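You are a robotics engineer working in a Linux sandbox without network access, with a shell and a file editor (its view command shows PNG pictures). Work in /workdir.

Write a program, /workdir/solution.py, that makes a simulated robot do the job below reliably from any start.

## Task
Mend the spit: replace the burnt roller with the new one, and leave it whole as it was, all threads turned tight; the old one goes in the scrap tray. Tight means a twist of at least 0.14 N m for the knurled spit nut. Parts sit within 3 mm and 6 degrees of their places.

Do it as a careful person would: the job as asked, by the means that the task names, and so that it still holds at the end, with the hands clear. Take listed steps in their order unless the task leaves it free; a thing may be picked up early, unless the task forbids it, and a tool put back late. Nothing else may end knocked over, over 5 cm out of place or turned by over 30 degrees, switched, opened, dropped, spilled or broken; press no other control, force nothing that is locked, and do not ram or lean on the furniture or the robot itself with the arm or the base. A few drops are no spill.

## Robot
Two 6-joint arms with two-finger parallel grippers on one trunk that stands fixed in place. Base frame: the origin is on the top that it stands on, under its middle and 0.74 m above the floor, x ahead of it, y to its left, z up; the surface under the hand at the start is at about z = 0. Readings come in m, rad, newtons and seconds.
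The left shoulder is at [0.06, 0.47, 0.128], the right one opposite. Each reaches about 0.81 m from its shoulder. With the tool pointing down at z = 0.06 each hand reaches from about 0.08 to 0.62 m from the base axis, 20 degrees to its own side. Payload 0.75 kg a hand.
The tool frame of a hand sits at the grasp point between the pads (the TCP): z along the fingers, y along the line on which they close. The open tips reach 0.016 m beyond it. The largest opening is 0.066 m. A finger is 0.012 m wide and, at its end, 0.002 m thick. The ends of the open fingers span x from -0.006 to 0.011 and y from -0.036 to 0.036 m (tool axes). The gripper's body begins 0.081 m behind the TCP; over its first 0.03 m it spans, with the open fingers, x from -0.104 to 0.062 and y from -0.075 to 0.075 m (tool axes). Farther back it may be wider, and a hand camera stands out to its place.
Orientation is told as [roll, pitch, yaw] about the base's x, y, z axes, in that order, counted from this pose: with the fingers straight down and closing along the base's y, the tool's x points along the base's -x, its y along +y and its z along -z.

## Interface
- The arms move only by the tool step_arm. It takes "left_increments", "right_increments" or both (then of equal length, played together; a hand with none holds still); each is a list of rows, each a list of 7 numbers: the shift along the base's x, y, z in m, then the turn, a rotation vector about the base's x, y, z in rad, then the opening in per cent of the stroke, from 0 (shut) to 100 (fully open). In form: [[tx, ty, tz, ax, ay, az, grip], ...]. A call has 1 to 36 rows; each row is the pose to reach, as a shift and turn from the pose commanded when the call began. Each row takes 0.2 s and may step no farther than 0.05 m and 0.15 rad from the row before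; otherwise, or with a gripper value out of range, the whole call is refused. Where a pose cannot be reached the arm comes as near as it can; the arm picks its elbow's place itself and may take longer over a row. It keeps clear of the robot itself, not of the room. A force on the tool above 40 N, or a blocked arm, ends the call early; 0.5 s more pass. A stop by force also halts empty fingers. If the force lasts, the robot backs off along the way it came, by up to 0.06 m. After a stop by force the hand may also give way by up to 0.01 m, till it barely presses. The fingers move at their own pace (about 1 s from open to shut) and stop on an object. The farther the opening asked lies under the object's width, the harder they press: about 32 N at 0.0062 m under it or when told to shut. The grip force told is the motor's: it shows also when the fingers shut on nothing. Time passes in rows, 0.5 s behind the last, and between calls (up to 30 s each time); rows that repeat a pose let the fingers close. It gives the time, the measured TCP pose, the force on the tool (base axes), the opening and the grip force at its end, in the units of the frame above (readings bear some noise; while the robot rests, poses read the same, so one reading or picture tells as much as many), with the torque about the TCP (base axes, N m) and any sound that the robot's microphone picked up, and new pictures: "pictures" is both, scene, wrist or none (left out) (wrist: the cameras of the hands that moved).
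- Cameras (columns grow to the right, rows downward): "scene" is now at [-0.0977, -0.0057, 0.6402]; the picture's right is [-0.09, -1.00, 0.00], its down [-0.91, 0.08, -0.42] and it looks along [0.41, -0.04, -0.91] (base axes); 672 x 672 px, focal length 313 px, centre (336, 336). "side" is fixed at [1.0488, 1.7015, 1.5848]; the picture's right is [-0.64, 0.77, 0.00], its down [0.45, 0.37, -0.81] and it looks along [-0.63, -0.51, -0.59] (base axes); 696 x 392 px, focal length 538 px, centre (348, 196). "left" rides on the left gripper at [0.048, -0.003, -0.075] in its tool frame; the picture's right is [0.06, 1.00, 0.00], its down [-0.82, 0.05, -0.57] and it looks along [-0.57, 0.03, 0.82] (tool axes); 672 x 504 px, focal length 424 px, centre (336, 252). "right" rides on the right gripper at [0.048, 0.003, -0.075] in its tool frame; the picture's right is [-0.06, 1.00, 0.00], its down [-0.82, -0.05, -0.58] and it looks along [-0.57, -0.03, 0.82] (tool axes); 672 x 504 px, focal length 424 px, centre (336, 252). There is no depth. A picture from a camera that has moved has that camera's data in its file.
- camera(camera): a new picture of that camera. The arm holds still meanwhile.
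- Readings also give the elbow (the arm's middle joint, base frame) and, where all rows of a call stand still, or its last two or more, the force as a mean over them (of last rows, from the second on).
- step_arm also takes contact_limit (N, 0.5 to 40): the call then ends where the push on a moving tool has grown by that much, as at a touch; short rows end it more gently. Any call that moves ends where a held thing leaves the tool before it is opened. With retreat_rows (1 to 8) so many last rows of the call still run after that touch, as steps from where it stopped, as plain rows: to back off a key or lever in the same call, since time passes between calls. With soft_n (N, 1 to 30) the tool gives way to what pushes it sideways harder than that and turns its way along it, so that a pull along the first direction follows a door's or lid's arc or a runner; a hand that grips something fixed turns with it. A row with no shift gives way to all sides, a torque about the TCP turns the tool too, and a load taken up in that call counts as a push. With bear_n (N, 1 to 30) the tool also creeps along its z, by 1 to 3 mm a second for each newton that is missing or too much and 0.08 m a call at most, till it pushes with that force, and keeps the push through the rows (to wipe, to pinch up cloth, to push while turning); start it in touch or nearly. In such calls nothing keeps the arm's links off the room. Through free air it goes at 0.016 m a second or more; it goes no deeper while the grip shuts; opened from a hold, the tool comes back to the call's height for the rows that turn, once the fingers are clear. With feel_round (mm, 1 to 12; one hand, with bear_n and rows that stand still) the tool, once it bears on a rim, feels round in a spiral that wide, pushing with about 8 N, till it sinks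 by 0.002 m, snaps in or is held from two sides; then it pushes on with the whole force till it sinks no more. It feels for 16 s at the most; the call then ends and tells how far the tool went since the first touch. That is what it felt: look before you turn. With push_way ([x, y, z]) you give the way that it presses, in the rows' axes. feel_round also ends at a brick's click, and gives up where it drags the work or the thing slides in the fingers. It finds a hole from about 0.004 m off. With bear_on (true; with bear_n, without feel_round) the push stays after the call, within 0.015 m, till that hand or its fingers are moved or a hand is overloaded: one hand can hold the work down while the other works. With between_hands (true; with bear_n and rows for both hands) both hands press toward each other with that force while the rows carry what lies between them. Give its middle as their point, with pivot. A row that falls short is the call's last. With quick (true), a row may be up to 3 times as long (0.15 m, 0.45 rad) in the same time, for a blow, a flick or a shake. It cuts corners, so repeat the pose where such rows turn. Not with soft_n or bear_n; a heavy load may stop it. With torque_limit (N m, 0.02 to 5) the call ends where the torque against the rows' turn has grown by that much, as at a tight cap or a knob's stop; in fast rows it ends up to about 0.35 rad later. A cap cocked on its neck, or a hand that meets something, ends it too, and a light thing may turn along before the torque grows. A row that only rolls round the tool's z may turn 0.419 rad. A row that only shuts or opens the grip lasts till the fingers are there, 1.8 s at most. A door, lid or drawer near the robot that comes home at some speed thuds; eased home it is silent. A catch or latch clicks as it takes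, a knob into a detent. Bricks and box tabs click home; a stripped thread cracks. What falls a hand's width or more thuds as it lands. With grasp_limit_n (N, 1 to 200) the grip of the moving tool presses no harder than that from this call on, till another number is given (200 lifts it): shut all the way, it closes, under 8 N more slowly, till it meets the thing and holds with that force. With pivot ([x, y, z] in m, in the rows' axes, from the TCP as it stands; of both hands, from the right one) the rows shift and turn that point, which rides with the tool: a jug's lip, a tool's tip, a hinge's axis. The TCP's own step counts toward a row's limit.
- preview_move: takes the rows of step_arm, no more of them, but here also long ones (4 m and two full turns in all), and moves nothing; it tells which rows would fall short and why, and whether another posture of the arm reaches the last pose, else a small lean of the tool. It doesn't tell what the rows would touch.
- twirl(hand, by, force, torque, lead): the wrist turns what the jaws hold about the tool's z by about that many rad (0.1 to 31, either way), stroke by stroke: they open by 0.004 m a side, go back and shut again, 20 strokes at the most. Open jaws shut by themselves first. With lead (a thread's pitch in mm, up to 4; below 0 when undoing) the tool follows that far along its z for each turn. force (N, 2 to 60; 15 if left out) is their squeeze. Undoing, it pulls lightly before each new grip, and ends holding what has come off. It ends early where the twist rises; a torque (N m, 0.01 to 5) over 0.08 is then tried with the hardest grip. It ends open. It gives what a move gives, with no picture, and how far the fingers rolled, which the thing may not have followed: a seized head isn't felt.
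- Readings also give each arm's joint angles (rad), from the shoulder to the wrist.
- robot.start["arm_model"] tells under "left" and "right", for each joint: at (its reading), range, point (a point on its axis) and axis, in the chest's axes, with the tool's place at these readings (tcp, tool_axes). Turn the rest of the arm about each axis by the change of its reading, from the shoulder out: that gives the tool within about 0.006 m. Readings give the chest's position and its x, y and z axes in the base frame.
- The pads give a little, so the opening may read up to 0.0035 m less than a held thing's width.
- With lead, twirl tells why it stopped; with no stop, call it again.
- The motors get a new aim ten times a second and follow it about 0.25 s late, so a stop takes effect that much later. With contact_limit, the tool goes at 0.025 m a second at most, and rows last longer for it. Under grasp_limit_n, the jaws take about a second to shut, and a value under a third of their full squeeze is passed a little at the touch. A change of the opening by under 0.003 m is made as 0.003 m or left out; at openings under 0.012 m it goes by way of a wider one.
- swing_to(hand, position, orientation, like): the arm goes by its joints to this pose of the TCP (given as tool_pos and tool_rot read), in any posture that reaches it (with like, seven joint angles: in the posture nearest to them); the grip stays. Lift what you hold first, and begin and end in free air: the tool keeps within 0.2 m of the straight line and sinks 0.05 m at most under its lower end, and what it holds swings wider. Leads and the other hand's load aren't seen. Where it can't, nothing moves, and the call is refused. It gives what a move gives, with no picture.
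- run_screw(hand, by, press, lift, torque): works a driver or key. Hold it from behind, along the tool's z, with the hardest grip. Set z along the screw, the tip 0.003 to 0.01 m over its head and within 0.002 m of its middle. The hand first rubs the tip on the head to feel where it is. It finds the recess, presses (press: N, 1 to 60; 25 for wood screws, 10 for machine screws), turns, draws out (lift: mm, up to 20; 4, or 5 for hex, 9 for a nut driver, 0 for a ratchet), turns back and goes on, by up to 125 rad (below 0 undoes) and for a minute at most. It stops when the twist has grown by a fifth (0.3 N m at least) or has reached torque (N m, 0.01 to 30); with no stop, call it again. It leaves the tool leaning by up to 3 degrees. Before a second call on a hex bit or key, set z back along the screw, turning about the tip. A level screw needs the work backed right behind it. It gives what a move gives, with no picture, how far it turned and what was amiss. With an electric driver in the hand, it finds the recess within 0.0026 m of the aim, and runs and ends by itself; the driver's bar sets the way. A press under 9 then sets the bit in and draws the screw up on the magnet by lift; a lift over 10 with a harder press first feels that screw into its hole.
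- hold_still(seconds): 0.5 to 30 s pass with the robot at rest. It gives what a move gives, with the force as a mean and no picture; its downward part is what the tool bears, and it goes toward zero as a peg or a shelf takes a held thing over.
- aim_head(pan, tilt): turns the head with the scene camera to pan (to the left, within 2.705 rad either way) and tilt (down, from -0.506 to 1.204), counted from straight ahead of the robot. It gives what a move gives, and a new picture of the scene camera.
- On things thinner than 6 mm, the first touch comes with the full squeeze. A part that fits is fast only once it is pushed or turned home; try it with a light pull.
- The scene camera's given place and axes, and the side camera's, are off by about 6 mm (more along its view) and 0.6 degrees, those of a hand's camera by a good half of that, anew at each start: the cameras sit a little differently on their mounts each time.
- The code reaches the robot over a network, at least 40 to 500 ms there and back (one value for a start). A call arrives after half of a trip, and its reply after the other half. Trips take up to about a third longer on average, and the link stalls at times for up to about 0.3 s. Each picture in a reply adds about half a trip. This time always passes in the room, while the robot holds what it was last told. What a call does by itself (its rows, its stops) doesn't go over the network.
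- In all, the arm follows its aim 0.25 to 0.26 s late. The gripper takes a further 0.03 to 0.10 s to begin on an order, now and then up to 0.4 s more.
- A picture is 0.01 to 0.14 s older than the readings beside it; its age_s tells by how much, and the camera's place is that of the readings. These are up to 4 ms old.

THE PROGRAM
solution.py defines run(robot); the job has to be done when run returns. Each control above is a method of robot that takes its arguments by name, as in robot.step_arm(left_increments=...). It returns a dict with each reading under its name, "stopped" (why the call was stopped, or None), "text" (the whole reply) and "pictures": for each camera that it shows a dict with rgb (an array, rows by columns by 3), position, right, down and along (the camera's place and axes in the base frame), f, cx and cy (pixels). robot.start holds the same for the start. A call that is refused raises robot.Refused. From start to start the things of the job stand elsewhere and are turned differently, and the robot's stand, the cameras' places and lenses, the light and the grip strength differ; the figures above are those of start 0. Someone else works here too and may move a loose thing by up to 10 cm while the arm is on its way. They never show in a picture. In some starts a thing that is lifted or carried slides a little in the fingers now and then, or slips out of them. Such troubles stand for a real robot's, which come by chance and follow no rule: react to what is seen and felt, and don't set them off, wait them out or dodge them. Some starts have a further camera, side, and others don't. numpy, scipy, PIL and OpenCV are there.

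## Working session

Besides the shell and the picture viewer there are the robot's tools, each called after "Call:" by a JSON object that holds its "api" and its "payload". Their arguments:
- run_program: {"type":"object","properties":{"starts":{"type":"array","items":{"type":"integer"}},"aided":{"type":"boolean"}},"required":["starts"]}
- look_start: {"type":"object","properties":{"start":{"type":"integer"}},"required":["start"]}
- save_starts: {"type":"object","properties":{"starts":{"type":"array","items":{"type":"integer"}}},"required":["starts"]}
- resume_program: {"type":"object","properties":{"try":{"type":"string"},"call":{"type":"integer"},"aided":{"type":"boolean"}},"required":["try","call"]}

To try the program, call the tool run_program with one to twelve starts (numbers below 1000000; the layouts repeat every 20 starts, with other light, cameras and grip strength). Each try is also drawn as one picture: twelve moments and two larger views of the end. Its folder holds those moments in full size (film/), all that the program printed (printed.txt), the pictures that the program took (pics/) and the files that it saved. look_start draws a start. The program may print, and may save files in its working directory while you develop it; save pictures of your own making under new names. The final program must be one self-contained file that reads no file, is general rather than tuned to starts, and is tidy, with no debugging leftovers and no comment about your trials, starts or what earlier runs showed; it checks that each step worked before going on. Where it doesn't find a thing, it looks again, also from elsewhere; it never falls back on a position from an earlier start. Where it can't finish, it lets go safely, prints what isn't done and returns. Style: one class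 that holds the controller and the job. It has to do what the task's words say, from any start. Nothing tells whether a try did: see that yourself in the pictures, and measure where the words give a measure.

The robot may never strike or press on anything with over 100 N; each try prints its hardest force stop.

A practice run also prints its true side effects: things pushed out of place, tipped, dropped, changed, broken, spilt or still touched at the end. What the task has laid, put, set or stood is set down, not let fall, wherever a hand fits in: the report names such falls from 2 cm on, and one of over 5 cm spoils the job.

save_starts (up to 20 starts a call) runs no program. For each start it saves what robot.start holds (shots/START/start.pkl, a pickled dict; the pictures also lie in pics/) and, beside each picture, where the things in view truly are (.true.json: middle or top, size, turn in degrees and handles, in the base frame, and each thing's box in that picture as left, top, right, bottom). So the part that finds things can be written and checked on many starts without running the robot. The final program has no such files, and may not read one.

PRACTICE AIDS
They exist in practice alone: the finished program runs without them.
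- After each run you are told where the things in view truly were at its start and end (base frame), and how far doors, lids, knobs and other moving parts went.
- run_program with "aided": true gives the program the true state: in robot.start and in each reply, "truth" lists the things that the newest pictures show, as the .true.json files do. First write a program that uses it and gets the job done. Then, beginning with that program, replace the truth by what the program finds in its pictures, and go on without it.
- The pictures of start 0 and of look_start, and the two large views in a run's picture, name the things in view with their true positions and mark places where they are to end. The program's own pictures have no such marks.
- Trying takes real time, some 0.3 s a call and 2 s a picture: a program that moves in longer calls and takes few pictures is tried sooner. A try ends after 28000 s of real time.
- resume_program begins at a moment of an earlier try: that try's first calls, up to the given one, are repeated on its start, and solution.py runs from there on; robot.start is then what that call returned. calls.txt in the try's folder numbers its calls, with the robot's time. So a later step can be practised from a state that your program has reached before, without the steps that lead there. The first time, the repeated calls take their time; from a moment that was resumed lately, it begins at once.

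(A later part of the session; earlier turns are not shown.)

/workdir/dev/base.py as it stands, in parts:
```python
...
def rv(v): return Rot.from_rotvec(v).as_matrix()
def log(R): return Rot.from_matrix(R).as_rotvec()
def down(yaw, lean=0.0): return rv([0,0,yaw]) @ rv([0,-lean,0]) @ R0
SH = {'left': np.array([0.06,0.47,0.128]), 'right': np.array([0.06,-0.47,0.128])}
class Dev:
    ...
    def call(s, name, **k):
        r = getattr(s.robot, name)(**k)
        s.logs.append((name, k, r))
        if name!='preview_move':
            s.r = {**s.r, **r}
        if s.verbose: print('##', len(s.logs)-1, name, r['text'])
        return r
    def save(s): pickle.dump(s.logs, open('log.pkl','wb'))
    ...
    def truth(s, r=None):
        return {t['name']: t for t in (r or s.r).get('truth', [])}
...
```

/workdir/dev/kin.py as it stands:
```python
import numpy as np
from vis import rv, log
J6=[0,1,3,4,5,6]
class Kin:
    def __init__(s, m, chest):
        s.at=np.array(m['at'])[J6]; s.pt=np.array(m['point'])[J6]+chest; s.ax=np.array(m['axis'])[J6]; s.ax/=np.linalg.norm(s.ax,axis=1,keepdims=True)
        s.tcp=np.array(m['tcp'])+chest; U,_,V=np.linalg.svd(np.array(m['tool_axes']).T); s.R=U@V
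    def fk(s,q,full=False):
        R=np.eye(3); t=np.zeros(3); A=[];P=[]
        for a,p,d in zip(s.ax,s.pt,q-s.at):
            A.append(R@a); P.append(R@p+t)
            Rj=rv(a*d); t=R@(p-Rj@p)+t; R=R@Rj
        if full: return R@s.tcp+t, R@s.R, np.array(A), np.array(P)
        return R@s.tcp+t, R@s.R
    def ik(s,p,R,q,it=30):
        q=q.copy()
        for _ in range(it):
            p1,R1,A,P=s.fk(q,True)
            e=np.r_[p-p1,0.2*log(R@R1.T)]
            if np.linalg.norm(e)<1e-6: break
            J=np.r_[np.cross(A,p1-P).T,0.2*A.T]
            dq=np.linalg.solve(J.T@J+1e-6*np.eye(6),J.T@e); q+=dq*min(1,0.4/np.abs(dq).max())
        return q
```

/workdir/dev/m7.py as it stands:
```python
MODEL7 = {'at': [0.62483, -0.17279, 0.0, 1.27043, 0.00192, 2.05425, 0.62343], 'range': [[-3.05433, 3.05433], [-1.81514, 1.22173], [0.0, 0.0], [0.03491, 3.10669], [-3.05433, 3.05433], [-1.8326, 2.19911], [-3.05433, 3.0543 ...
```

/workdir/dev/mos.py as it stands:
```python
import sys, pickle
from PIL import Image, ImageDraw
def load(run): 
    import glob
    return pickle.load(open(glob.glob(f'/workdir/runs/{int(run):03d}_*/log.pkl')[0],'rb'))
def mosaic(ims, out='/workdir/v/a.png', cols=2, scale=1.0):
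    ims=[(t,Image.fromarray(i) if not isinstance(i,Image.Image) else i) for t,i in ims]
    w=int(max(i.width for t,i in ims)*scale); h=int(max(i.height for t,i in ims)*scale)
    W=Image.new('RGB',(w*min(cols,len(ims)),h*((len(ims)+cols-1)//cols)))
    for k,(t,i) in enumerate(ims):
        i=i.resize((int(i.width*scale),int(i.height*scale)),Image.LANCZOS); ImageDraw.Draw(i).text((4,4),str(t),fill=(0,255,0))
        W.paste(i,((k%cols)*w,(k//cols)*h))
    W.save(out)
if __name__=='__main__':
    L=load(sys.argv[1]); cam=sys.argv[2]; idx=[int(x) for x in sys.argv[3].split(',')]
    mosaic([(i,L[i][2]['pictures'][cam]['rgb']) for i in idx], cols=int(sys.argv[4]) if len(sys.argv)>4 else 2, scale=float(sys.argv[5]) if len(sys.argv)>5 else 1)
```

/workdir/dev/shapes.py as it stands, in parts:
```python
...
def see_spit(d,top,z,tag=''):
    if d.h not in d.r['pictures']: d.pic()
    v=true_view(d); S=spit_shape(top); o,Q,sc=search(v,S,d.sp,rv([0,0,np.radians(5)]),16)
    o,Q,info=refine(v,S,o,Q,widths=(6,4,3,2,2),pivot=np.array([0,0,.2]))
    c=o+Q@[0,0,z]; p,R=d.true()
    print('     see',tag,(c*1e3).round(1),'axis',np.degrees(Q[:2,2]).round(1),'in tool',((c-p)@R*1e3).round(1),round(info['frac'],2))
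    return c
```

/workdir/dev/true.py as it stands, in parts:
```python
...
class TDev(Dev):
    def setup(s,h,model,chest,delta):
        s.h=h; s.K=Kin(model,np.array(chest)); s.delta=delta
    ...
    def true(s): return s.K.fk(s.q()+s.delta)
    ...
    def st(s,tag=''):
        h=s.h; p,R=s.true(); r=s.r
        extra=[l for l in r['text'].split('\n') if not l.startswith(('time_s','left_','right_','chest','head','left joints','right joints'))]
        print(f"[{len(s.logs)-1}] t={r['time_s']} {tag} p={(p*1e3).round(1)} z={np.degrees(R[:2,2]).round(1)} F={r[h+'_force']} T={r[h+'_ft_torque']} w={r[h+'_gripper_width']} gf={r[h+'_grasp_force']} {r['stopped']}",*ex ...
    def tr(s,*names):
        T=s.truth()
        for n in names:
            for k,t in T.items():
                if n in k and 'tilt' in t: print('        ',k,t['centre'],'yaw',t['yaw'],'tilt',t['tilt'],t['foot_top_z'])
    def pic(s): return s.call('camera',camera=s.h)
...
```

```bash
cd /workdir; cat > dev/servo.py <<'E'
DEAD=np.array([2.5,17,8,4.5,2.5,2.5])*1e-3
class SDev(TDev):
    def init(s): s.lag=np.zeros(6)
    def joints(s,qs,grip=None,rest=False,**k):
        """qs: true joint angles per row"""
        q=s.q(); q0=q.copy(); lag=s.lag.copy(); c0,C0=s.K.fk(q+lag); rows=[]; w=np.zeros(3); way=np.zeros(6)
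        grips=grip if isinstance(grip,list) else [s.grip[s.h] if grip is None else grip]*len(qs)
        for qt,g in zip(qs,grips):
            qt=qt-s.delta; moving=np.abs(qt-q)>7e-4
            lag=np.where(moving,DEAD*np.sign(qt-q),0 if rest else lag); way=np.where(moving,np.sign(qt-q),way); q=np.where(moving,qt,q)
            c,C=s.K.fk(q+lag); v=log(C@C0.T); a=np.linalg.norm(v)
            if a>1e-6: v=min((v*(1+2*np.pi*n/a) for n in (-1,0,1)),key=lambda u:np.linalg.norm(u-w))
            w=v; rows.append([float(x) for x in (*(c-c0),*w,g)])
        s.grip[s.h]=grips[-1]
        r=s.call('step_arm',**{s.h+'_increments':rows},**k)
        q1=s.q(); s.lag=np.where(way*(q1-q0)>DEAD*.3+1e-3,lag,np.clip(q+lag-q1,-DEAD,DEAD))
        if r['stopped']: s.lag*=0
        return r
    def line(s,p=None,R=None,grip=None,step=.03,astep=.1,hold=0,**k):
        p0,R0_=s.true(); p=p0 if p is None else np.array(p,float); R=R0_ if R is None else R
        w=log(R@R0_.T); n=int(max(1,np.ceil(np.linalg.norm(p-p0)/step),np.ceil(np.linalg.norm(w)/astep)))
        q=s.q()+s.delta; qs=[]
        for i in range(1,n+1): q=s.K.ik(p0+(p-p0)*i/n,rv(w*i/n)@R0_,q); qs.append(q)
        return s.joints(qs+[q]*hold,grip,**k)
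    def roll(s,to,step=.38,grip=None,**k):
        q=s.q()+s.delta; n=int(np.ceil(abs(to-q[5])/step))
        s.joints([q],rest=True) if np.abs(s.lag[:5]/DEAD[:5]).max()>.6 else None
        q=s.q()+s.delta
        return s.joints([np.r_[q[:5],q[5]+(to-q[5])*i/n] for i in range(1,n+1)],grip,**k)
    def squeeze(s,grip,**k): return s.joints([s.q()+s.delta],grip,rest=True,**k)
    def err(s,p,tag=''): print('      err',tag,((s.true()[0]-p)*1e3).round(1))
    def exact(s,p,R,tol=.001,n=3):
        for i in range(n):
            if np.linalg.norm(s.true()[0]-p)<tol: break
            s.line(p,R); s.err(p)
def start7(robot):
    d=SDev(robot); d.init()
    d.setup('left',MODEL7,[0,0,0.128],np.radians([-1.4594,-0.1755,-0.1977,4.492,0.1547,0.7099]))
    d.sp=np.array([.2541,.0869,0]); d.az=np.arctan2(*(d.sp-SH['left'])[[1,0]]); d.u=np.array([np.cos(d.az),np.sin(d.az),0]); d.v=np.cross(Z,d.u)
    d.grip['left']=min(100,d.r['left_gripper_width']/.066*100) if d.r['left_grasp_force']<3 else 0
    return d
E
cat > dev/e11.py <<'E'
def run(robot):
    d=start7(robot); d.grip['left']=62
    try:
        d.pic(); c=see_spit(d,5,.2145)
        d.line(c+.04*Z,down(d.az)); d.err(c+.04*Z); d.roll(-2.9); R=down(d.az-2.9); t=c+R@[-.003,0,0]
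        d.line(t+.02*Z,R); d.err(t+.02*Z); d.line(t,R,step=.007); d.err(t); d.exact(t,R)
        d.squeeze(0,grasp_limit_n=200); d.st('grip'); d.roll(-2.2,step=.1); d.st('broke'); d.tr('nut','spindle')
        for i in range(14):
            d.roll(2.9,grasp_limit_n=15); d.st('turned'); d.tr('nut','spindle')
            T=d.truth(); 
            d.squeeze(58); d.roll(-2.9,quick=True,step=.44 if i else .42); t=t+.00115*Z; d.err(t,'back'); d.exact(t,R,tol=.0015,n=2)
            d.squeeze(0,pictures='wrist' if i%2==0 else 'none'); d.st('grip')
    finally:
        d.save()
E
cat > dev/mk.sh <<'E'
cd /workdir; (cat dev/base.py dev/vis.py; grep -v '^from vis' dev/kin.py; cat dev/m7.py dev/true.py dev/servo.py dev/shapes.py dev/$1) > solution.py; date
E
sh dev/mk.sh e11.py
```

```text
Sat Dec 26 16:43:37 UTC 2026
```

Call:
{"api": "resume_program", "payload": {"try": "007_start7", "call": 46, "aided": true}}

```text
start 7: the program ran to its end; ended at 227 s after 115 calls; force stops 0; side effects: cone spit nut is still touched; picture: runs/013_start7/film.png
truly, at the start (base frame, m): spit stand middle [0.253, 0.089, 0.03], turned 5.0 degrees; spit spindle middle [0.253, 0.089, 0.121], turned 5.0 degrees; large roller middle [0.253, 0.089, 0.109], turned 5.0 degrees; new roller middle [0.263, 0.371, 0.024], turned -127.0 degrees; small roller middle [0.253, 0.089, 0.173], turned 5.0 degrees; end disc middle [0.253, 0.089, 0.193], turned 5.0 degrees; knurled spit nut middle [0.253, 0.089, 0.205], turned 5.0 degrees; spit end cap middle [0.253, 0.089, 0.225], turned 5.0 degrees; burnt roller middle [0.253, 0.089, 0.141], turned 5.0 degrees; cone spit scrap top [0.381, 0.257, 0.004], turned 28.0 degrees; roller board middle [0.225, 0.327, 0.01], turned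 42.0 degrees; scrap tray middle [0.381, 0.257, 0.018], turned 28.0 degrees
truly, at the end (base frame, m): spit stand middle [0.255, 0.094, 0.03], turned 8.0 degrees; spit spindle middle [0.253, 0.093, 0.121], turned 8.0 degrees; large roller middle [0.253, 0.093, 0.109], turned 4.0 degrees; new roller middle [0.263, 0.371, 0.024], turned -127.0 degrees; small roller middle [0.252, 0.092, 0.173], turned 4.0 degrees; end disc middle [0.252, 0.092, 0.193], turned -33.0 degrees; knurled spit nut middle [0.251, 0.091, 0.212], turned 36.0 degrees; burnt roller middle [0.252, 0.093, 0.141], turned 4.0 degrees; cone spit scrap top [0.381, 0.257, 0.004], turned 28.0 degrees; scrap tray middle [0.381, 0.257, 0.018], turned 28.0 degrees; roller board middle [0.225, 0.327, 0.01], turned 42.0 degrees; cone spit leaflet middle [-0.113, 0.166, 0.133], turned 54.0 degrees
tilt 1 [0.016, 0.227]
      err back [-0.7 -3.7 -8.1]
      err  [ 0.   0.9 -1.8]
      err  [ 0.1 -0.1  2. ]
[85] t=182.8 grip p=[253.2  89.3 228.7] z=[-0.  -0.2] F=[1.9, -1.4, 0.7] T=[-0.2, 0.01, -0.06] w=0.0276 gf=1.0 None
[87] t=186.8 turned p=[254.   86.9 233.8] z=[-0.1  0.2] F=[3.3, -7.1, 0.6] T=[0.14, 0.06, -0.01] w=0.0 gf=25.2 stopped in row 8 (left hand): the held thing left the tool; the commanded pose is now the measured one stopped in row 8 (left hand): the held thing left the tool; the commanded pose is now the measured one
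         knurled spit nut [0.252, 0.113, 0.215] yaw 49.0 tilt 6 [0.207, 0.224]
         spit spindle [0.254, 0.104, 0.125] yaw 9.0 tilt 6 [0.017, 0.232]
      err back [0.5 3.3 9.9]
      err  [ 2.5 -2.8 -5.6]
      err  [-0.6 -0.9 -2.3]
[93] t=193.3 grip p=[252.3  88.1 225.1] z=[-0.  0.] F=[0.1, -1.5, 0.2] T=[-0.05, 0.0, 0.0] w=0.0278 gf=4.9 None
[95] t=198.4 turned p=[256.1  84.9 223.8] z=[-0.3 -0.6] F=[9.3, -17.4, 6.9] T=[0.17, 0.09, -0.02] w=0.0231 gf=14.9 None
         knurled spit nut [0.253, 0.098, 0.212] yaw 148.0 tilt 2 [0.205, 0.22]
         spit spindle [0.254, 0.096, 0.121] yaw 9.0 tilt 2 [0.015, 0.228]
      err back [ 1.3 -5.9 -9.9]
      err  [ 0.7 -0.2 -0.4]
[100] t=205.4 grip p=[253.1  88.7 228.1] z=[ 0.2 -0.1] F=[-0.1, 0.9, 0.0] T=[-0.17, -0.11, -0.02] w=0.0268 gf=11.3 None
[101] t=208.1 turned p=[251.9  86.6 234.6] z=[-0.2  1. ] F=[-0.8, -2.4, -2.9] T=[0.09, 0.0, 0.06] w=0.0 gf=25.3 stopped in row 9 (left hand): the held thing left the tool; the commanded pose is now the measured one stopped in row 9 (left hand): the held thing left the tool; the commanded pose is now the measured one
         knurled spit nut [0.252, 0.112, 0.215] yaw 112.0 tilt 5 [0.207, 0.224]
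         spit spindle [0.254, 0.104, 0.124] yaw 9.0 tilt 5 [0.017, 0.232]
      err back [-2.   0.5 10.7]
      err  [ 3.2 -3.  -3.9]
      err  [-0.1 -0.3 -2.2]
[107] t=214.5 grip p=[251.7  88.4 227.5] z=[0.1 0.2] F=[0.2, -1.5, -0.2] T=[-0.08, -0.09, -0.04] w=0.0278 gf=5.3 None
[109] t=219.6 turned p=[254.9  84.8 227.3] z=[-0.3 -0.5] F=[10.2, -17.4, 7.1] T=[0.15, 0.12, -0.04] w=0.0198 gf=12.9 None
         knurled spit nut [0.251, 0.1, 0.213] yaw 40.0 tilt 2 [0.205, 0.22]
         spit spindle [0.253, 0.097, 0.121] yaw 8.0 tilt 2 [0.015, 0.228]
      err back [-0.2 -4.  -7.5]
      err  [ 0.7 -0.3 -2.3]
      err  [-0.6  0.4  0.2]
[115] t=227.3 grip p=[251.5  88.8 231.3] z=[-0.3 -0. ] F=[2.5, -7.2, 2.8] T=[0.2, 0.05, 0.03] w=0.0268 gf=12.5 None
```

```bash
cd /workdir; cut -c1-200 runs/013_start7/printed.txt | head -120
```

```text
     see  [253.8  86.4 214.7] axis [0. 0.] in tool [-6.   1.2 77.2] 0.93
      err  [-0.5 -2.1 -6.1]
      err  [  1.9  -4.1 -10.5]
      err  [-1.3 -0.1  0.5]
      err  [1.3 1.5 0.6]
      err  [-0.3 -1.7 -0.5]
      err  [ 0.6  0.5 -0.7]
[10] t=62.1 grip p=[251.9  89.1 214.5] z=[ 0.3 -0.1] F=[2.2, -2.3, 0.1] T=[-0.1, -0.09, 0.0] w=0.026 gf=33.0 None
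[12] t=64.8 broke p=[249.3  87.2 214.7] z=[ 0.6 -0.1] F=[2.3, -5.3, -0.2] T=[-0.22, 0.2, -0.06] w=0.026 gf=33.0 None
         knurled spit nut [0.252, 0.09, 0.205] yaw 43.0 tilt 0 [0.198, 0.212]
         spit spindle [0.252, 0.089, 0.121] yaw 9.0 tilt 0 [0.016, 0.226]
[14] t=69.0 turned p=[253.3  88.7 216.7] z=[-0. -0.] F=[6.4, -7.7, 7.5] T=[0.1, 0.24, -0.03] w=0.0262 gf=16.1 None
         knurled spit nut [0.253, 0.089, 0.206] yaw -25.0 tilt 2 [0.198, 0.213]
         spit spindle [0.254, 0.091, 0.121] yaw 8.0 tilt 2 [0.015, 0.227]
      err back [-0.8 -2.7 -1.3]
      err  [-0.5 -1.  -1.5]
      err  [-0.4  0.2 -1.3]
[20] t=77.2 grip p=[252.2  89.4 214.7] z=[0.  0.2] F=[2.6, -5.4, 2.0] T=[0.14, 0.07, 0.01] w=0.0267 gf=12.8 None
[22] t=81.7 turned p=[254.7  89.9 216.6] z=[-0.5 -0.1] F=[4.3, -10.0, 8.1] T=[0.1, 0.24, -0.03] w=0.0262 gf=15.6 None
         knurled spit nut [0.254, 0.091, 0.207] yaw -60.0 tilt 1 [0.2, 0.214]
         spit spindle [0.255, 0.092, 0.121] yaw 9.0 tilt 1 [0.016, 0.227]
      err back [ 2.6 -0.8 -6.2]
      err  [ 0.3 -0.3 -1.2]
[26] t=87.5 grip p=[252.7  88.9 216. ] z=[0.1 0.3] F=[2.3, -1.8, 0.9] T=[-0.02, 0.04, -0.05] w=0.0274 gf=2.5 None
[28] t=92.0 turned p=[253.6  88.8 218. ] z=[-0.5 -0.2] F=[2.1, -5.0, 4.2] T=[-0.11, 0.08, -0.06] w=0.0262 gf=15.5 None
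         knurled spit nut [0.253, 0.089, 0.208] yaw -96.0 tilt 1 [0.201, 0.216]
         spit spindle [0.254, 0.091, 0.121] yaw 9.0 tilt 1 [0.015, 0.227]
      err back [ 1.5 -2.7 -4.8]
      err  [ 0.7 -0.2 -0.7]
[32] t=98.7 grip p=[252.5  88.5 217.6] z=[ 0. -0.] F=[1.1, -1.5, 0.6] T=[-0.06, -0.04, 0.03] w=0.0268 gf=13.1 None
[33] t=102.5 turned p=[254.6  87.8 219.8] z=[-0.7 -0.6] F=[5.2, -10.5, 10.2] T=[0.1, 0.2, -0.02] w=0.0262 gf=15.5 None
         knurled spit nut [0.254, 0.089, 0.209] yaw -132.0 tilt 1 [0.202, 0.217]
         spit spindle [0.255, 0.091, 0.121] yaw 8.0 tilt 1 [0.015, 0.227]
      err back [ 0.9 -2.7 -3.1]
      err  [ 2.2  0.6 -2.4]
      err  [-0.6 -0.6  1. ]
[39] t=110.8 grip p=[251.1  88.1 221. ] z=[-0.4 -0.2] F=[2.3, -4.1, 3.0] T=[0.1, 0.04, 0.04] w=0.027 gf=13.1 None
[41] t=115.4 turned p=[253.7  88.1 222.9] z=[-0.8 -0.5] F=[5.7, -8.3, 9.1] T=[0.19, 0.1, -0.05] w=0.0262 gf=14.3 None
         knurled spit nut [0.253, 0.089, 0.21] yaw -167.0 tilt 2 [0.203, 0.218]
         spit spindle [0.254, 0.091, 0.121] yaw 8.0 tilt 2 [0.015, 0.227]
      err back [-0.6 -4.9 -4.3]
      err  [ 0.6  0.5 -0.3]
[46] t=122.3 grip p=[252.8  89.3 220.1] z=[0.3 0.1] F=[-0.8, 2.2, -0.8] T=[-0.11, -0.05, 0.0] w=0.0274 gf=2.8 None
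[48] t=126.9 turned p=[254.   88.5 222.4] z=[-0.5 -0.2] F=[4.8, -9.9, 8.4] T=[0.1, 0.23, -0.01] w=0.0262 gf=15.7 None
         knurled spit nut [0.253, 0.089, 0.212] yaw 156.0 tilt 2 [0.204, 0.219]
         spit spindle [0.255, 0.091, 0.121] yaw 8.0 tilt 2 [0.015, 0.227]
      err back [ 1.4 -3.  -6.4]
      err  [-0.   0.6 -3.1]
      err  [1.2 0.2 1.3]
[54] t=135.2 grip p=[252.9  88.4 223.8] z=[ 0.5 -0. ] F=[3.2, -6.5, 6.2] T=[0.23, 0.12, 0.0] w=0.027 gf=12.7 None
[56] t=139.7 turned p=[254.2  87.5 225.5] z=[-0.1 -0.5] F=[5.1, -10.2, 9.3] T=[0.09, 0.17, -0.03] w=0.0262 gf=13.9 None
         knurled spit nut [0.254, 0.088, 0.212] yaw 121.0 tilt 2 [0.205, 0.22]
         spit spindle [0.255, 0.091, 0.121] yaw 8.0 tilt 1 [0.015, 0.227]
      err back [ 0.9 -2.5 -3.8]
      err  [-0.1  0.  -1.5]
      err  [ 0.2  1.1 -1.1]
[62] t=147.4 grip p=[253.4  89.7 221.2] z=[-0.1  0.1] F=[1.7, -2.0, 0.6] T=[-0.18, -0.04, -0.04] w=0.0273 gf=2.3 None
[64] t=152.5 turned p=[257.1  85.5 221.2] z=[-0.2 -0.9] F=[7.7, -11.9, 3.6] T=[-0.24, -0.04, -0.08] w=0.0154 gf=9.9 None
         knurled spit nut [0.253, 0.105, 0.214] yaw 10.0 tilt 4 [0.206, 0.222]
         spit spindle [0.254, 0.099, 0.123] yaw 8.0 tilt 4 [0.016, 0.23]
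      err back [ 2.8 -1.5 -5.2]
      err  [ 0.6  1.  -1.7]
      err  [-1.  -0.8  1.9]
[70] t=160.8 grip p=[251.1  87.7 226.2] z=[-0.1 -0.3] F=[4.5, -7.0, 7.2] T=[0.23, 0.13, 0.01] w=0.0264 gf=12.2 None
[71] t=163.2 turned p=[254.2  88.5 231.8] z=[0.2 1.4] F=[2.0, 0.5, -0.5] T=[-0.05, -0.08, -0.14] w=0.0092 gf=0.5 stopped in row 9 (left hand): the held thing left the tool; the commanded pose is now t
         knurled spit nut [0.25, 0.117, 0.216] yaw 5.0 tilt 7 [0.207, 0.225]
         spit spindle [0.253, 0.106, 0.126] yaw 8.0 tilt 7 [0.018, 0.234]
      err back [2.5 1.7 9.7]
      err  [  1.6  -4.3 -10.3]
      err  [-0.1  0.  -0.2]
[77] t=170.0 grip p=[252.1  89.4 225.1] z=[ 0.5 -0.1] F=[-1.9, 4.0, -0.1] T=[-0.17, -0.13, -0.01] w=0.0262 gf=12.3 None
[79] t=175.1 turned p=[255.8  87.6 223.7] z=[-0.1 -0.2] F=[7.7, -12.8, 6.5] T=[0.09, 0.04, -0.2] w=0.0266 gf=12.1 None
         knurled spit nut [0.254, 0.095, 0.212] yaw 72.0 tilt 1 [0.205, 0.219]
         spit spindle [0.255, 0.094, 0.121] yaw 12.0 tilt 1 [0.016, 0.227]
      err back [-0.7 -3.7 -8.1]
      err  [ 0.   0.9 -1.8]
      err  [ 0.1 -0.1  2. ]
[85] t=182.8 grip p=[253.2  89.3 228.7] z=[-0.  -0.2] F=[1.9, -1.4, 0.7] T=[-0.2, 0.01, -0.06] w=0.0276 gf=1.0 None
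[87] t=186.8 turned p=[254.   86.9 233.8] z=[-0.1  0.2] F=[3.3, -7.1, 0.6] T=[0.14, 0.06, -0.01] w=0.0 gf=25.2 stopped in row 8 (left hand): the held thing left the tool; the commanded pose is now the
         knurled spit nut [0.252, 0.113, 0.215] yaw 49.0 tilt 6 [0.207, 0.224]
         spit spindle [0.254, 0.104, 0.125] yaw 9.0 tilt 6 [0.017, 0.232]
      err back [0.5 3.3 9.9]
      err  [ 2.5 -2.8 -5.6]
      err  [-0.6 -0.9 -2.3]
[93] t=193.3 grip p=[252.3  88.1 225.1] z=[-0.  0.] F=[0.1, -1.5, 0.2] T=[-0.05, 0.0, 0.0] w=0.0278 gf=4.9 None
[95] t=198.4 turned p=[256.1  84.9 223.8] z=[-0.3 -0.6] F=[9.3, -17.4, 6.9] T=[0.17, 0.09, -0.02] w=0.0231 gf=14.9 None
         knurled spit nut [0.253, 0.098, 0.212] yaw 148.0 tilt 2 [0.205, 0.22]
         spit spindle [0.254, 0.096, 0.121] yaw 9.0 tilt 2 [0.015, 0.228]
      err back [ 1.3 -5.9 -9.9]
      err  [ 0.7 -0.2 -0.4]
[100] t=205.4 grip p=[253.1  88.7 228.1] z=[ 0.2 -0.1] F=[-0.1, 0.9, 0.0] T=[-0.17, -0.11, -0.02] w=0.0268 gf=11.3 None
[101] t=208.1 turned p=[251.9  86.6 234.6] z=[-0.2  1. ] F=[-0.8, -2.4, -2.9] T=[0.09, 0.0, 0.06] w=0.0 gf=25.3 stopped in row 9 (left hand): the held thing left the tool; the commanded pose is now th
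         knurled spit nut [0.252, 0.112, 0.215] yaw 112.0 tilt 5 [0.207, 0.224]
         spit spindle [0.254, 0.104, 0.124] yaw 9.0 tilt 5 [0.017, 0.232]
      err back [-2.   0.5 10.7]
      err  [ 3.2 -3.  -3.9]
      err  [-0.1 -0.3 -2.2]
[107] t=214.5 grip p=[251.7  88.4 227.5] z=[0.1 0.2] F=[0.2, -1.5, -0.2] T=[-0.08, -0.09, -0.04] w=0.0278 gf=5.3 None
[109] t=219.6 turned p=[254.9  84.8 227.3] z=[-0.3 -0.5] F=[10.2, -17.4, 7.1] T=[0.15, 0.12, -0.04] w=0.0198 gf=12.9 None
         knurled spit nut [0.251, 0.1, 0.213] yaw 40.0 tilt 2 [0.205, 0.22]
         spit spindle [0.253, 0.097, 0.121] yaw 8.0 tilt 2 [0.015, 0.228]
      err back [-0.2 -4.  -7.5]
      err  [ 0.7 -0.3 -2.3]
      err  [-0.6  0.4  0.2]
[115] t=227.3 grip p=[251.5  88.8 231.3] z=[-0.3 -0. ] F=[2.5, -7.2, 2.8] T=[0.2, 0.05, 0.03] w=0.0268 gf=12.5 None
```

```bash
cd /workdir; python3 - <<'E'
import sys; sys.path.insert(0,'dev')
from mos import *
L=load(13)
idx=[i for i,x in enumerate(L) if x[2].get('pictures')]
print(idx)
mosaic([(i,Image.fromarray(L[i][2]['pictures']['left']['rgb'][100:360,200:480])) for i in idx if 'left' in L[i][2]['pictures']][1:],cols=3,scale=1.8)
for i in range(50,116):
    t=L[i][2]['text']
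    for l in t.split('\n'):
        if 'heard' in l: print(i,l)
E
```

```text
[1, 20, 32, 46, 62, 77, 93, 107]
```

View /workdir/v/a.png

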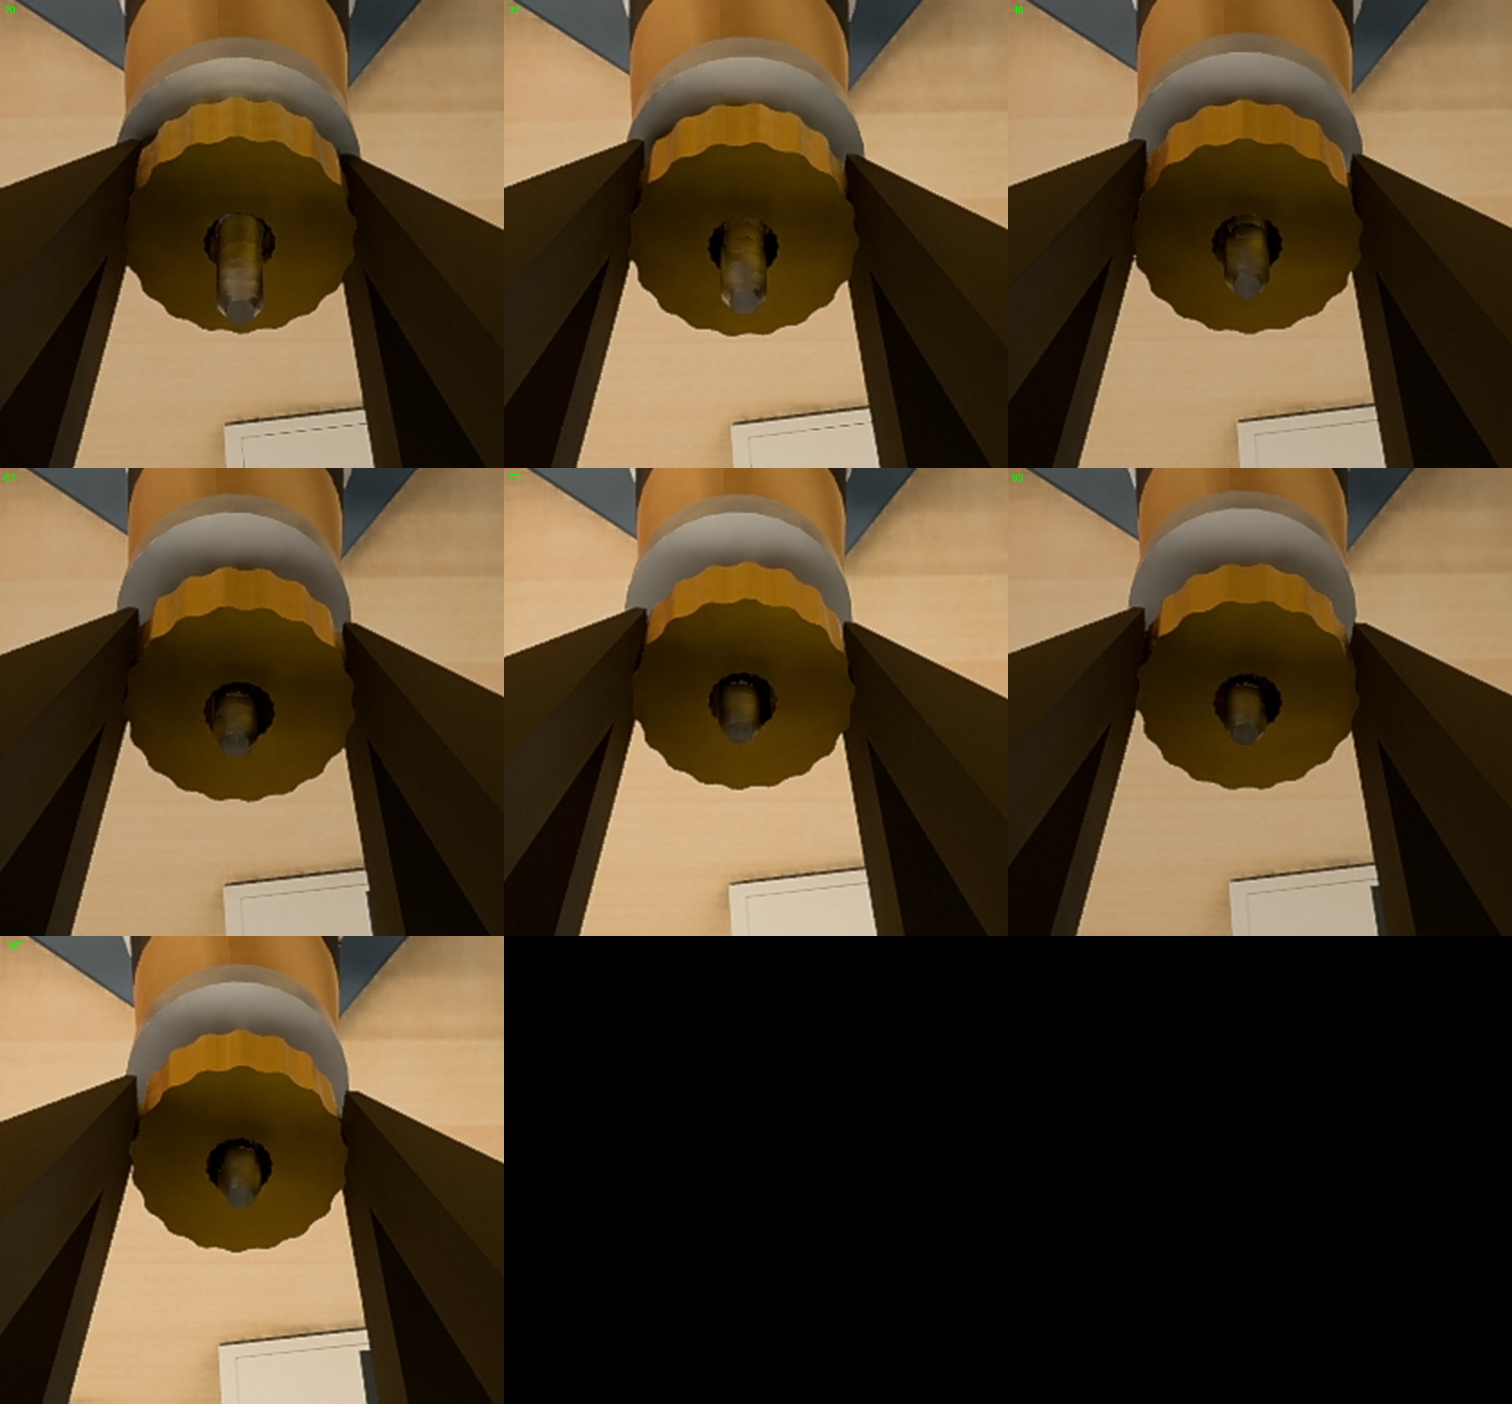

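```bash
cd /workdir; cat > dev/e12.py <<'E'
def park(d,xy,z):
    R=down(np.arctan2(xy[1]-.47,xy[0]-.06)); p=d.true()[0]
    if d.q()[5]>2: d.roll(1.5)
    d.line([*xy,p[2]],R); d.line([*xy,z+.015],R,step=.025); d.st('over')
    d.line([*xy,z-.012],R,step=.004,contact_limit=5); d.st('touch')
    d.squeeze(min(100,(d.r['left_gripper_width']+.016)/.066*100)); d.line(d.true()[0]+.05*Z,R,pictures='wrist'); d.line([*xy,.27],R)
def take(d,top,z,dia,zc):
    R=down(d.az); d.line(d.sp+.27*Z,R,grip=min(100,(dia+.022)/.066*100),pictures='wrist'); c=see_spit(d,top,zc); t=np.r_[c[:2],z]+R@[-.0035,0,0]
    d.line(t+.008*Z,R,step=.015); d.err(t+.008*Z); d.line(t,R,step=.01); d.err(t); d.exact(t,R,tol=.002,n=2)
    d.squeeze(0,grasp_limit_n=20); d.joints([d.q()+d.delta]*2,pictures='wrist'); d.st('grip')
    d.line(np.r_[d.true()[0][:2],.27],R,step=.008,pictures='wrist'); d.st('lifted')
def run(robot):
    d=start7(robot); d.grip['left']=0
    try:
        p,R=d.true(); d.line(p+.012*Z,step=.004,pictures='wrist'); d.st('lift'); d.tr('nut','spindle')
        d.line(p+.04*Z,step=.008,pictures='wrist'); d.st('lift'); d.tr('nut','spindle')
        park(d,(.16,.205),.012); d.tr('nut')
        take(d,4,.205,.034,.193); d.tr('disc','small','spindle'); park(d,(.125,.26),.016); d.tr('disc')
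        take(d,3,.188,.04,.173); d.tr('small','burnt','spindle'); park(d,(.11,.335),.031); d.tr('small')
        take(d,2,.156,.048,.141); d.tr('large','burnt','spindle')
        d.line(d.true()[0]-.04*d.u,pictures='wrist'); d.st()
    finally:
        d.save()
E
sh dev/mk.sh e12.py; sed -n 100,104p runs/013_start7/calls.txt
```

```text
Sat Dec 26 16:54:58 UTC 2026
100 135.2 s step_arm
101 135.9 s step_arm
102 139.7 s step_arm
103 141.0 s step_arm
104 141.7 s step_arm
```

Call:
{"api": "resume_program", "payload": {"try": "013_start7", "call": 102, "aided": true}}

```text
start 7: the program ran to its end; ended at 208 s after 42 calls; force stops 0; side effects: cone spit burnt is still touched; picture: runs/014_start7/film.png
truly, at the start (base frame, m): spit stand middle [0.253, 0.089, 0.03], turned 5.0 degrees; spit spindle middle [0.253, 0.089, 0.121], turned 5.0 degrees; large roller middle [0.253, 0.089, 0.109], turned 5.0 degrees; new roller middle [0.263, 0.371, 0.024], turned -127.0 degrees; small roller middle [0.253, 0.089, 0.173], turned 5.0 degrees; end disc middle [0.253, 0.089, 0.193], turned 5.0 degrees; knurled spit nut middle [0.253, 0.089, 0.205], turned 5.0 degrees; spit end cap middle [0.253, 0.089, 0.225], turned 5.0 degrees; burnt roller middle [0.253, 0.089, 0.141], turned 5.0 degrees; cone spit scrap top [0.381, 0.257, 0.004], turned 28.0 degrees; roller board middle [0.225, 0.327, 0.01], turned 42.0 degrees; scrap tray middle [0.381, 0.257, 0.018], turned 28.0 degrees
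truly, at the end (base frame, m): spit stand middle [0.255, 0.093, 0.03], turned 8.0 degrees; spit spindle middle [0.255, 0.093, 0.121], turned 8.0 degrees; large roller middle [0.256, 0.093, 0.109], turned 8.0 degrees; new roller middle [0.263, 0.371, 0.024], turned -127.0 degrees; small roller middle [0.106, 0.346, 0.016], turned 2.0 degrees; end disc middle [0.123, 0.27, 0.004], turned -41.0 degrees; knurled spit nut middle [0.155, 0.216, 0.007], turned -52.0 degrees; spit end cap middle [0.359, 0.105, 0.012], turned 1.0 degrees; burnt roller middle [0.241, 0.125, 0.258], turned 8.0 degrees; cone spit scrap top [0.381, 0.257, 0.004], turned 28.0 degrees; scrap tray middle [0.381, 0.257, 0.018], turned 28.0 degrees; roller board middle [0.225, 0.327, 0.01], turned 42.0 degrees; cone spit leaflet middle [-0.114, 0.165, 0.133], turned 54.0 degrees
0.5, 3.9] T=[0.15, 0.0, -0.05] w=0.0331 gf=18.5 None
[19] t=170.9 touch p=[124.4 262.6  17.1] z=[-0.1  0.5] F=[0.2, 1.8, 3.1] T=[-0.22, 0.09, -0.01] w=0.0331 gf=19.1 stopped in row 6 (left hand): the force on the tool changed by as much as was asked; the commanded pose now lies on the row's line, as far along as the tool got stopped in row 6 (left hand): the force on the tool changed by as much as was asked; the commanded pose now lies on the row's line, as far along as the tool got
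         end disc [0.123, 0.27, 0.004] yaw -41.0 tilt 0 [0.0, 0.008]
     see  [256.8  90.2 173.4] axis [0.1 0. ] in tool [ 2.5  4.1 89.9] 0.98
      err  [-0.8  0.5 -0.2]
      err  [1.3 1.1 1.3]
      err  [-0.7 -0.6 -1. ]
[28] t=181.9 grip p=[257.7  86.3 187.4] z=[-0.1  0. ] F=[-2.0, 3.5, 0.7] T=[-0.11, -0.11, -0.04] w=0.0355 gf=17.8 None
[29] t=184.8 lifted p=[260.7  85.1 269.4] z=[0.5 0.1] F=[-5.6, 11.0, -7.6] T=[-0.17, -0.16, 0.0] w=0.0355 gf=17.6 None
         small roller [0.258, 0.091, 0.255] yaw 8.0 tilt 1 [0.239, 0.272]
         burnt roller [0.256, 0.093, 0.141] yaw 8.0 tilt 0 [0.125, 0.157]
         spit spindle [0.255, 0.093, 0.121] yaw 8.0 tilt 0 [0.016, 0.226]
[31] t=189.9 over p=[109.  338.   45.2] z=[-0.1  1.2] F=[0.3, -0.7, 3.8] T=[0.14, 0.01, 0.0] w=0.0355 gf=17.8 None
[32] t=191.8 touch p=[108.4 338.3  28.5] z=[-0.6  1. ] F=[1.5, -3.2, -3.5] T=[-0.21, -0.06, 0.0] w=0.0358 gf=18.1 stopped in row 6 (left hand): the force on the tool changed by as much as was asked; the commanded pose now lies on the row's line, as far along as the tool got stopped in row 6 (left hand): the force on the tool changed by as much as was asked; the commanded pose now lies on the row's line, as far along as the tool got
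         small roller [0.106, 0.346, 0.016] yaw 2.0 tilt 0 [0.0, 0.032]
     see  [256.8  90.2 141.1] axis [0.1 0.2] in tool [  0.9   1.6 121.8] 0.94
      err  [-2.7  1.3 -2.1]
      err  [1.2 0.6 0.3]
[40] t=203.4 grip p=[259.8  87.5 156. ] z=[0.2 0. ] F=[-0.7, 0.4, 0.1] T=[-0.18, -0.15, -0.02] w=0.0433 gf=19.7 None
[41] t=207.0 lifted p=[260.5  84.1 270.4] z=[ 0.  -0.2] F=[-6.1, 12.3, -8.5] T=[-0.17, -0.04, -0.02] w=0.0433 gf=19.0 None
         large roller [0.256, 0.093, 0.109] yaw 8.0 tilt 0 [0.093, 0.125]
         burnt roller [0.258, 0.09, 0.256] yaw 8.0 tilt 1 [0.239, 0.272]
         spit spindle [0.255, 0.093, 0.121] yaw 8.0 tilt 0 [0.016, 0.226]
[42] t=208.0  p=[243.3 118.8 272.9] z=[-0.2 -0.1] F=[5.8, -11.6, 6.1] T=[0.2, 0.04, 0.02] w=0.0433 gf=19.2 None
```

```bash
cd /workdir; cut -c1-200 runs/014_start7/printed.txt | head -120
```

```text
[1] t=141.1 lift p=[253.9  88.5 235.1] z=[-0.1 -0.3] F=[-4.4, 11.1, -6.9] T=[-0.27, -0.1, -0.01] w=0.0262 gf=14.0 None
         knurled spit nut [0.253, 0.089, 0.222] yaw 121.0 tilt 3 [0.214, 0.23]
         spit spindle [0.255, 0.092, 0.121] yaw 8.0 tilt 1 [0.016, 0.227]
[2] t=142.5 lift p=[253.9  87.7 265. ] z=[-0.3 -0.1] F=[-4.7, 11.0, -7.9] T=[-0.18, -0.1, -0.02] w=0.0262 gf=14.1 None
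         knurled spit nut [0.253, 0.088, 0.252] yaw 121.0 tilt 3 [0.244, 0.26]
         spit spindle [0.256, 0.093, 0.121] yaw 8.0 tilt 0 [0.016, 0.226]
[6] t=151.2 over p=[158.  209.4  26.8] z=[-0.   0.5] F=[1.6, -1.8, 3.7] T=[0.14, 0.06, 0.0] w=0.0262 gf=14.2 None
[7] t=152.5 touch p=[157.3 208.7  19.4] z=[-0.3  0.4] F=[-0.3, 1.6, -2.0] T=[-0.16, -0.06, 0.0] w=0.0262 gf=14.5 stopped in row 4 (left hand): the force on the tool changed by as much as was asked; th
         knurled spit nut [0.155, 0.216, 0.007] yaw -52.0 tilt 0 [0.0, 0.014]
     see  [257.8  90.4 193.9] axis [0.2 0.2] in tool [ 2.2  3.8 68.6] 0.95
      err  [-1.2 -0.9  0.3]
      err  [1.  0.6 0.7]
[15] t=162.1 grip p=[260.3  87.4 204.7] z=[ 0.2 -0.3] F=[-1.0, 0.6, 0.4] T=[-0.11, -0.15, -0.05] w=0.0331 gf=19.5 None
[16] t=164.5 lifted p=[259.6  86.3 269. ] z=[-0.3 -0.1] F=[-6.7, 11.2, -8.1] T=[-0.15, -0.09, -0.02] w=0.0331 gf=18.9 None
         end disc [0.257, 0.093, 0.258] yaw -31.0 tilt 1 [0.253, 0.262]
         small roller [0.256, 0.093, 0.173] yaw 8.0 tilt 0 [0.157, 0.189]
         spit spindle [0.255, 0.093, 0.121] yaw 8.0 tilt 0 [0.016, 0.226]
[18] t=169.3 over p=[121.9 264.7  30.2] z=[-0.6  1.2] F=[1.5, -0.5, 3.9] T=[0.15, 0.0, -0.05] w=0.0331 gf=18.5 None
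[19] t=170.9 touch p=[124.4 262.6  17.1] z=[-0.1  0.5] F=[0.2, 1.8, 3.1] T=[-0.22, 0.09, -0.01] w=0.0331 gf=19.1 stopped in row 6 (left hand): the force on the tool changed by as much as was asked; th
         end disc [0.123, 0.27, 0.004] yaw -41.0 tilt 0 [0.0, 0.008]
     see  [256.8  90.2 173.4] axis [0.1 0. ] in tool [ 2.5  4.1 89.9] 0.98
      err  [-0.8  0.5 -0.2]
      err  [1.3 1.1 1.3]
      err  [-0.7 -0.6 -1. ]
[28] t=181.9 grip p=[257.7  86.3 187.4] z=[-0.1  0. ] F=[-2.0, 3.5, 0.7] T=[-0.11, -0.11, -0.04] w=0.0355 gf=17.8 None
[29] t=184.8 lifted p=[260.7  85.1 269.4] z=[0.5 0.1] F=[-5.6, 11.0, -7.6] T=[-0.17, -0.16, 0.0] w=0.0355 gf=17.6 None
         small roller [0.258, 0.091, 0.255] yaw 8.0 tilt 1 [0.239, 0.272]
         burnt roller [0.256, 0.093, 0.141] yaw 8.0 tilt 0 [0.125, 0.157]
         spit spindle [0.255, 0.093, 0.121] yaw 8.0 tilt 0 [0.016, 0.226]
[31] t=189.9 over p=[109.  338.   45.2] z=[-0.1  1.2] F=[0.3, -0.7, 3.8] T=[0.14, 0.01, 0.0] w=0.0355 gf=17.8 None
[32] t=191.8 touch p=[108.4 338.3  28.5] z=[-0.6  1. ] F=[1.5, -3.2, -3.5] T=[-0.21, -0.06, 0.0] w=0.0358 gf=18.1 stopped in row 6 (left hand): the force on the tool changed by as much as was asked; t
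         small roller [0.106, 0.346, 0.016] yaw 2.0 tilt 0 [0.0, 0.032]
     see  [256.8  90.2 141.1] axis [0.1 0.2] in tool [  0.9   1.6 121.8] 0.94
      err  [-2.7  1.3 -2.1]
      err  [1.2 0.6 0.3]
[40] t=203.4 grip p=[259.8  87.5 156. ] z=[0.2 0. ] F=[-0.7, 0.4, 0.1] T=[-0.18, -0.15, -0.02] w=0.0433 gf=19.7 None
[41] t=207.0 lifted p=[260.5  84.1 270.4] z=[ 0.  -0.2] F=[-6.1, 12.3, -8.5] T=[-0.17, -0.04, -0.02] w=0.0433 gf=19.0 None
         large roller [0.256, 0.093, 0.109] yaw 8.0 tilt 0 [0.093, 0.125]
         burnt roller [0.258, 0.09, 0.256] yaw 8.0 tilt 1 [0.239, 0.272]
         spit spindle [0.255, 0.093, 0.121] yaw 8.0 tilt 0 [0.016, 0.226]
[42] t=208.0  p=[243.3 118.8 272.9] z=[-0.2 -0.1] F=[5.8, -11.6, 6.1] T=[0.2, 0.04, 0.02] w=0.0433 gf=19.2 None
```

```bash
cd /workdir; python3 - <<'E'
import sys; sys.path.insert(0,'dev')
from mos import *
L=load(14)
idx=[i for i,x in enumerate(L) if x[2].get('pictures')]
print(idx)
mosaic([(i,L[i][2]['pictures']['left']['rgb']) for i in (2,9,11,15,16,21,23,29,34,36,41,42) if i in idx],cols=3,scale=.95)
E
```

```text
[1, 2, 9, 11, 15, 16, 21, 23, 28, 29, 34, 36, 40, 41, 42]
```

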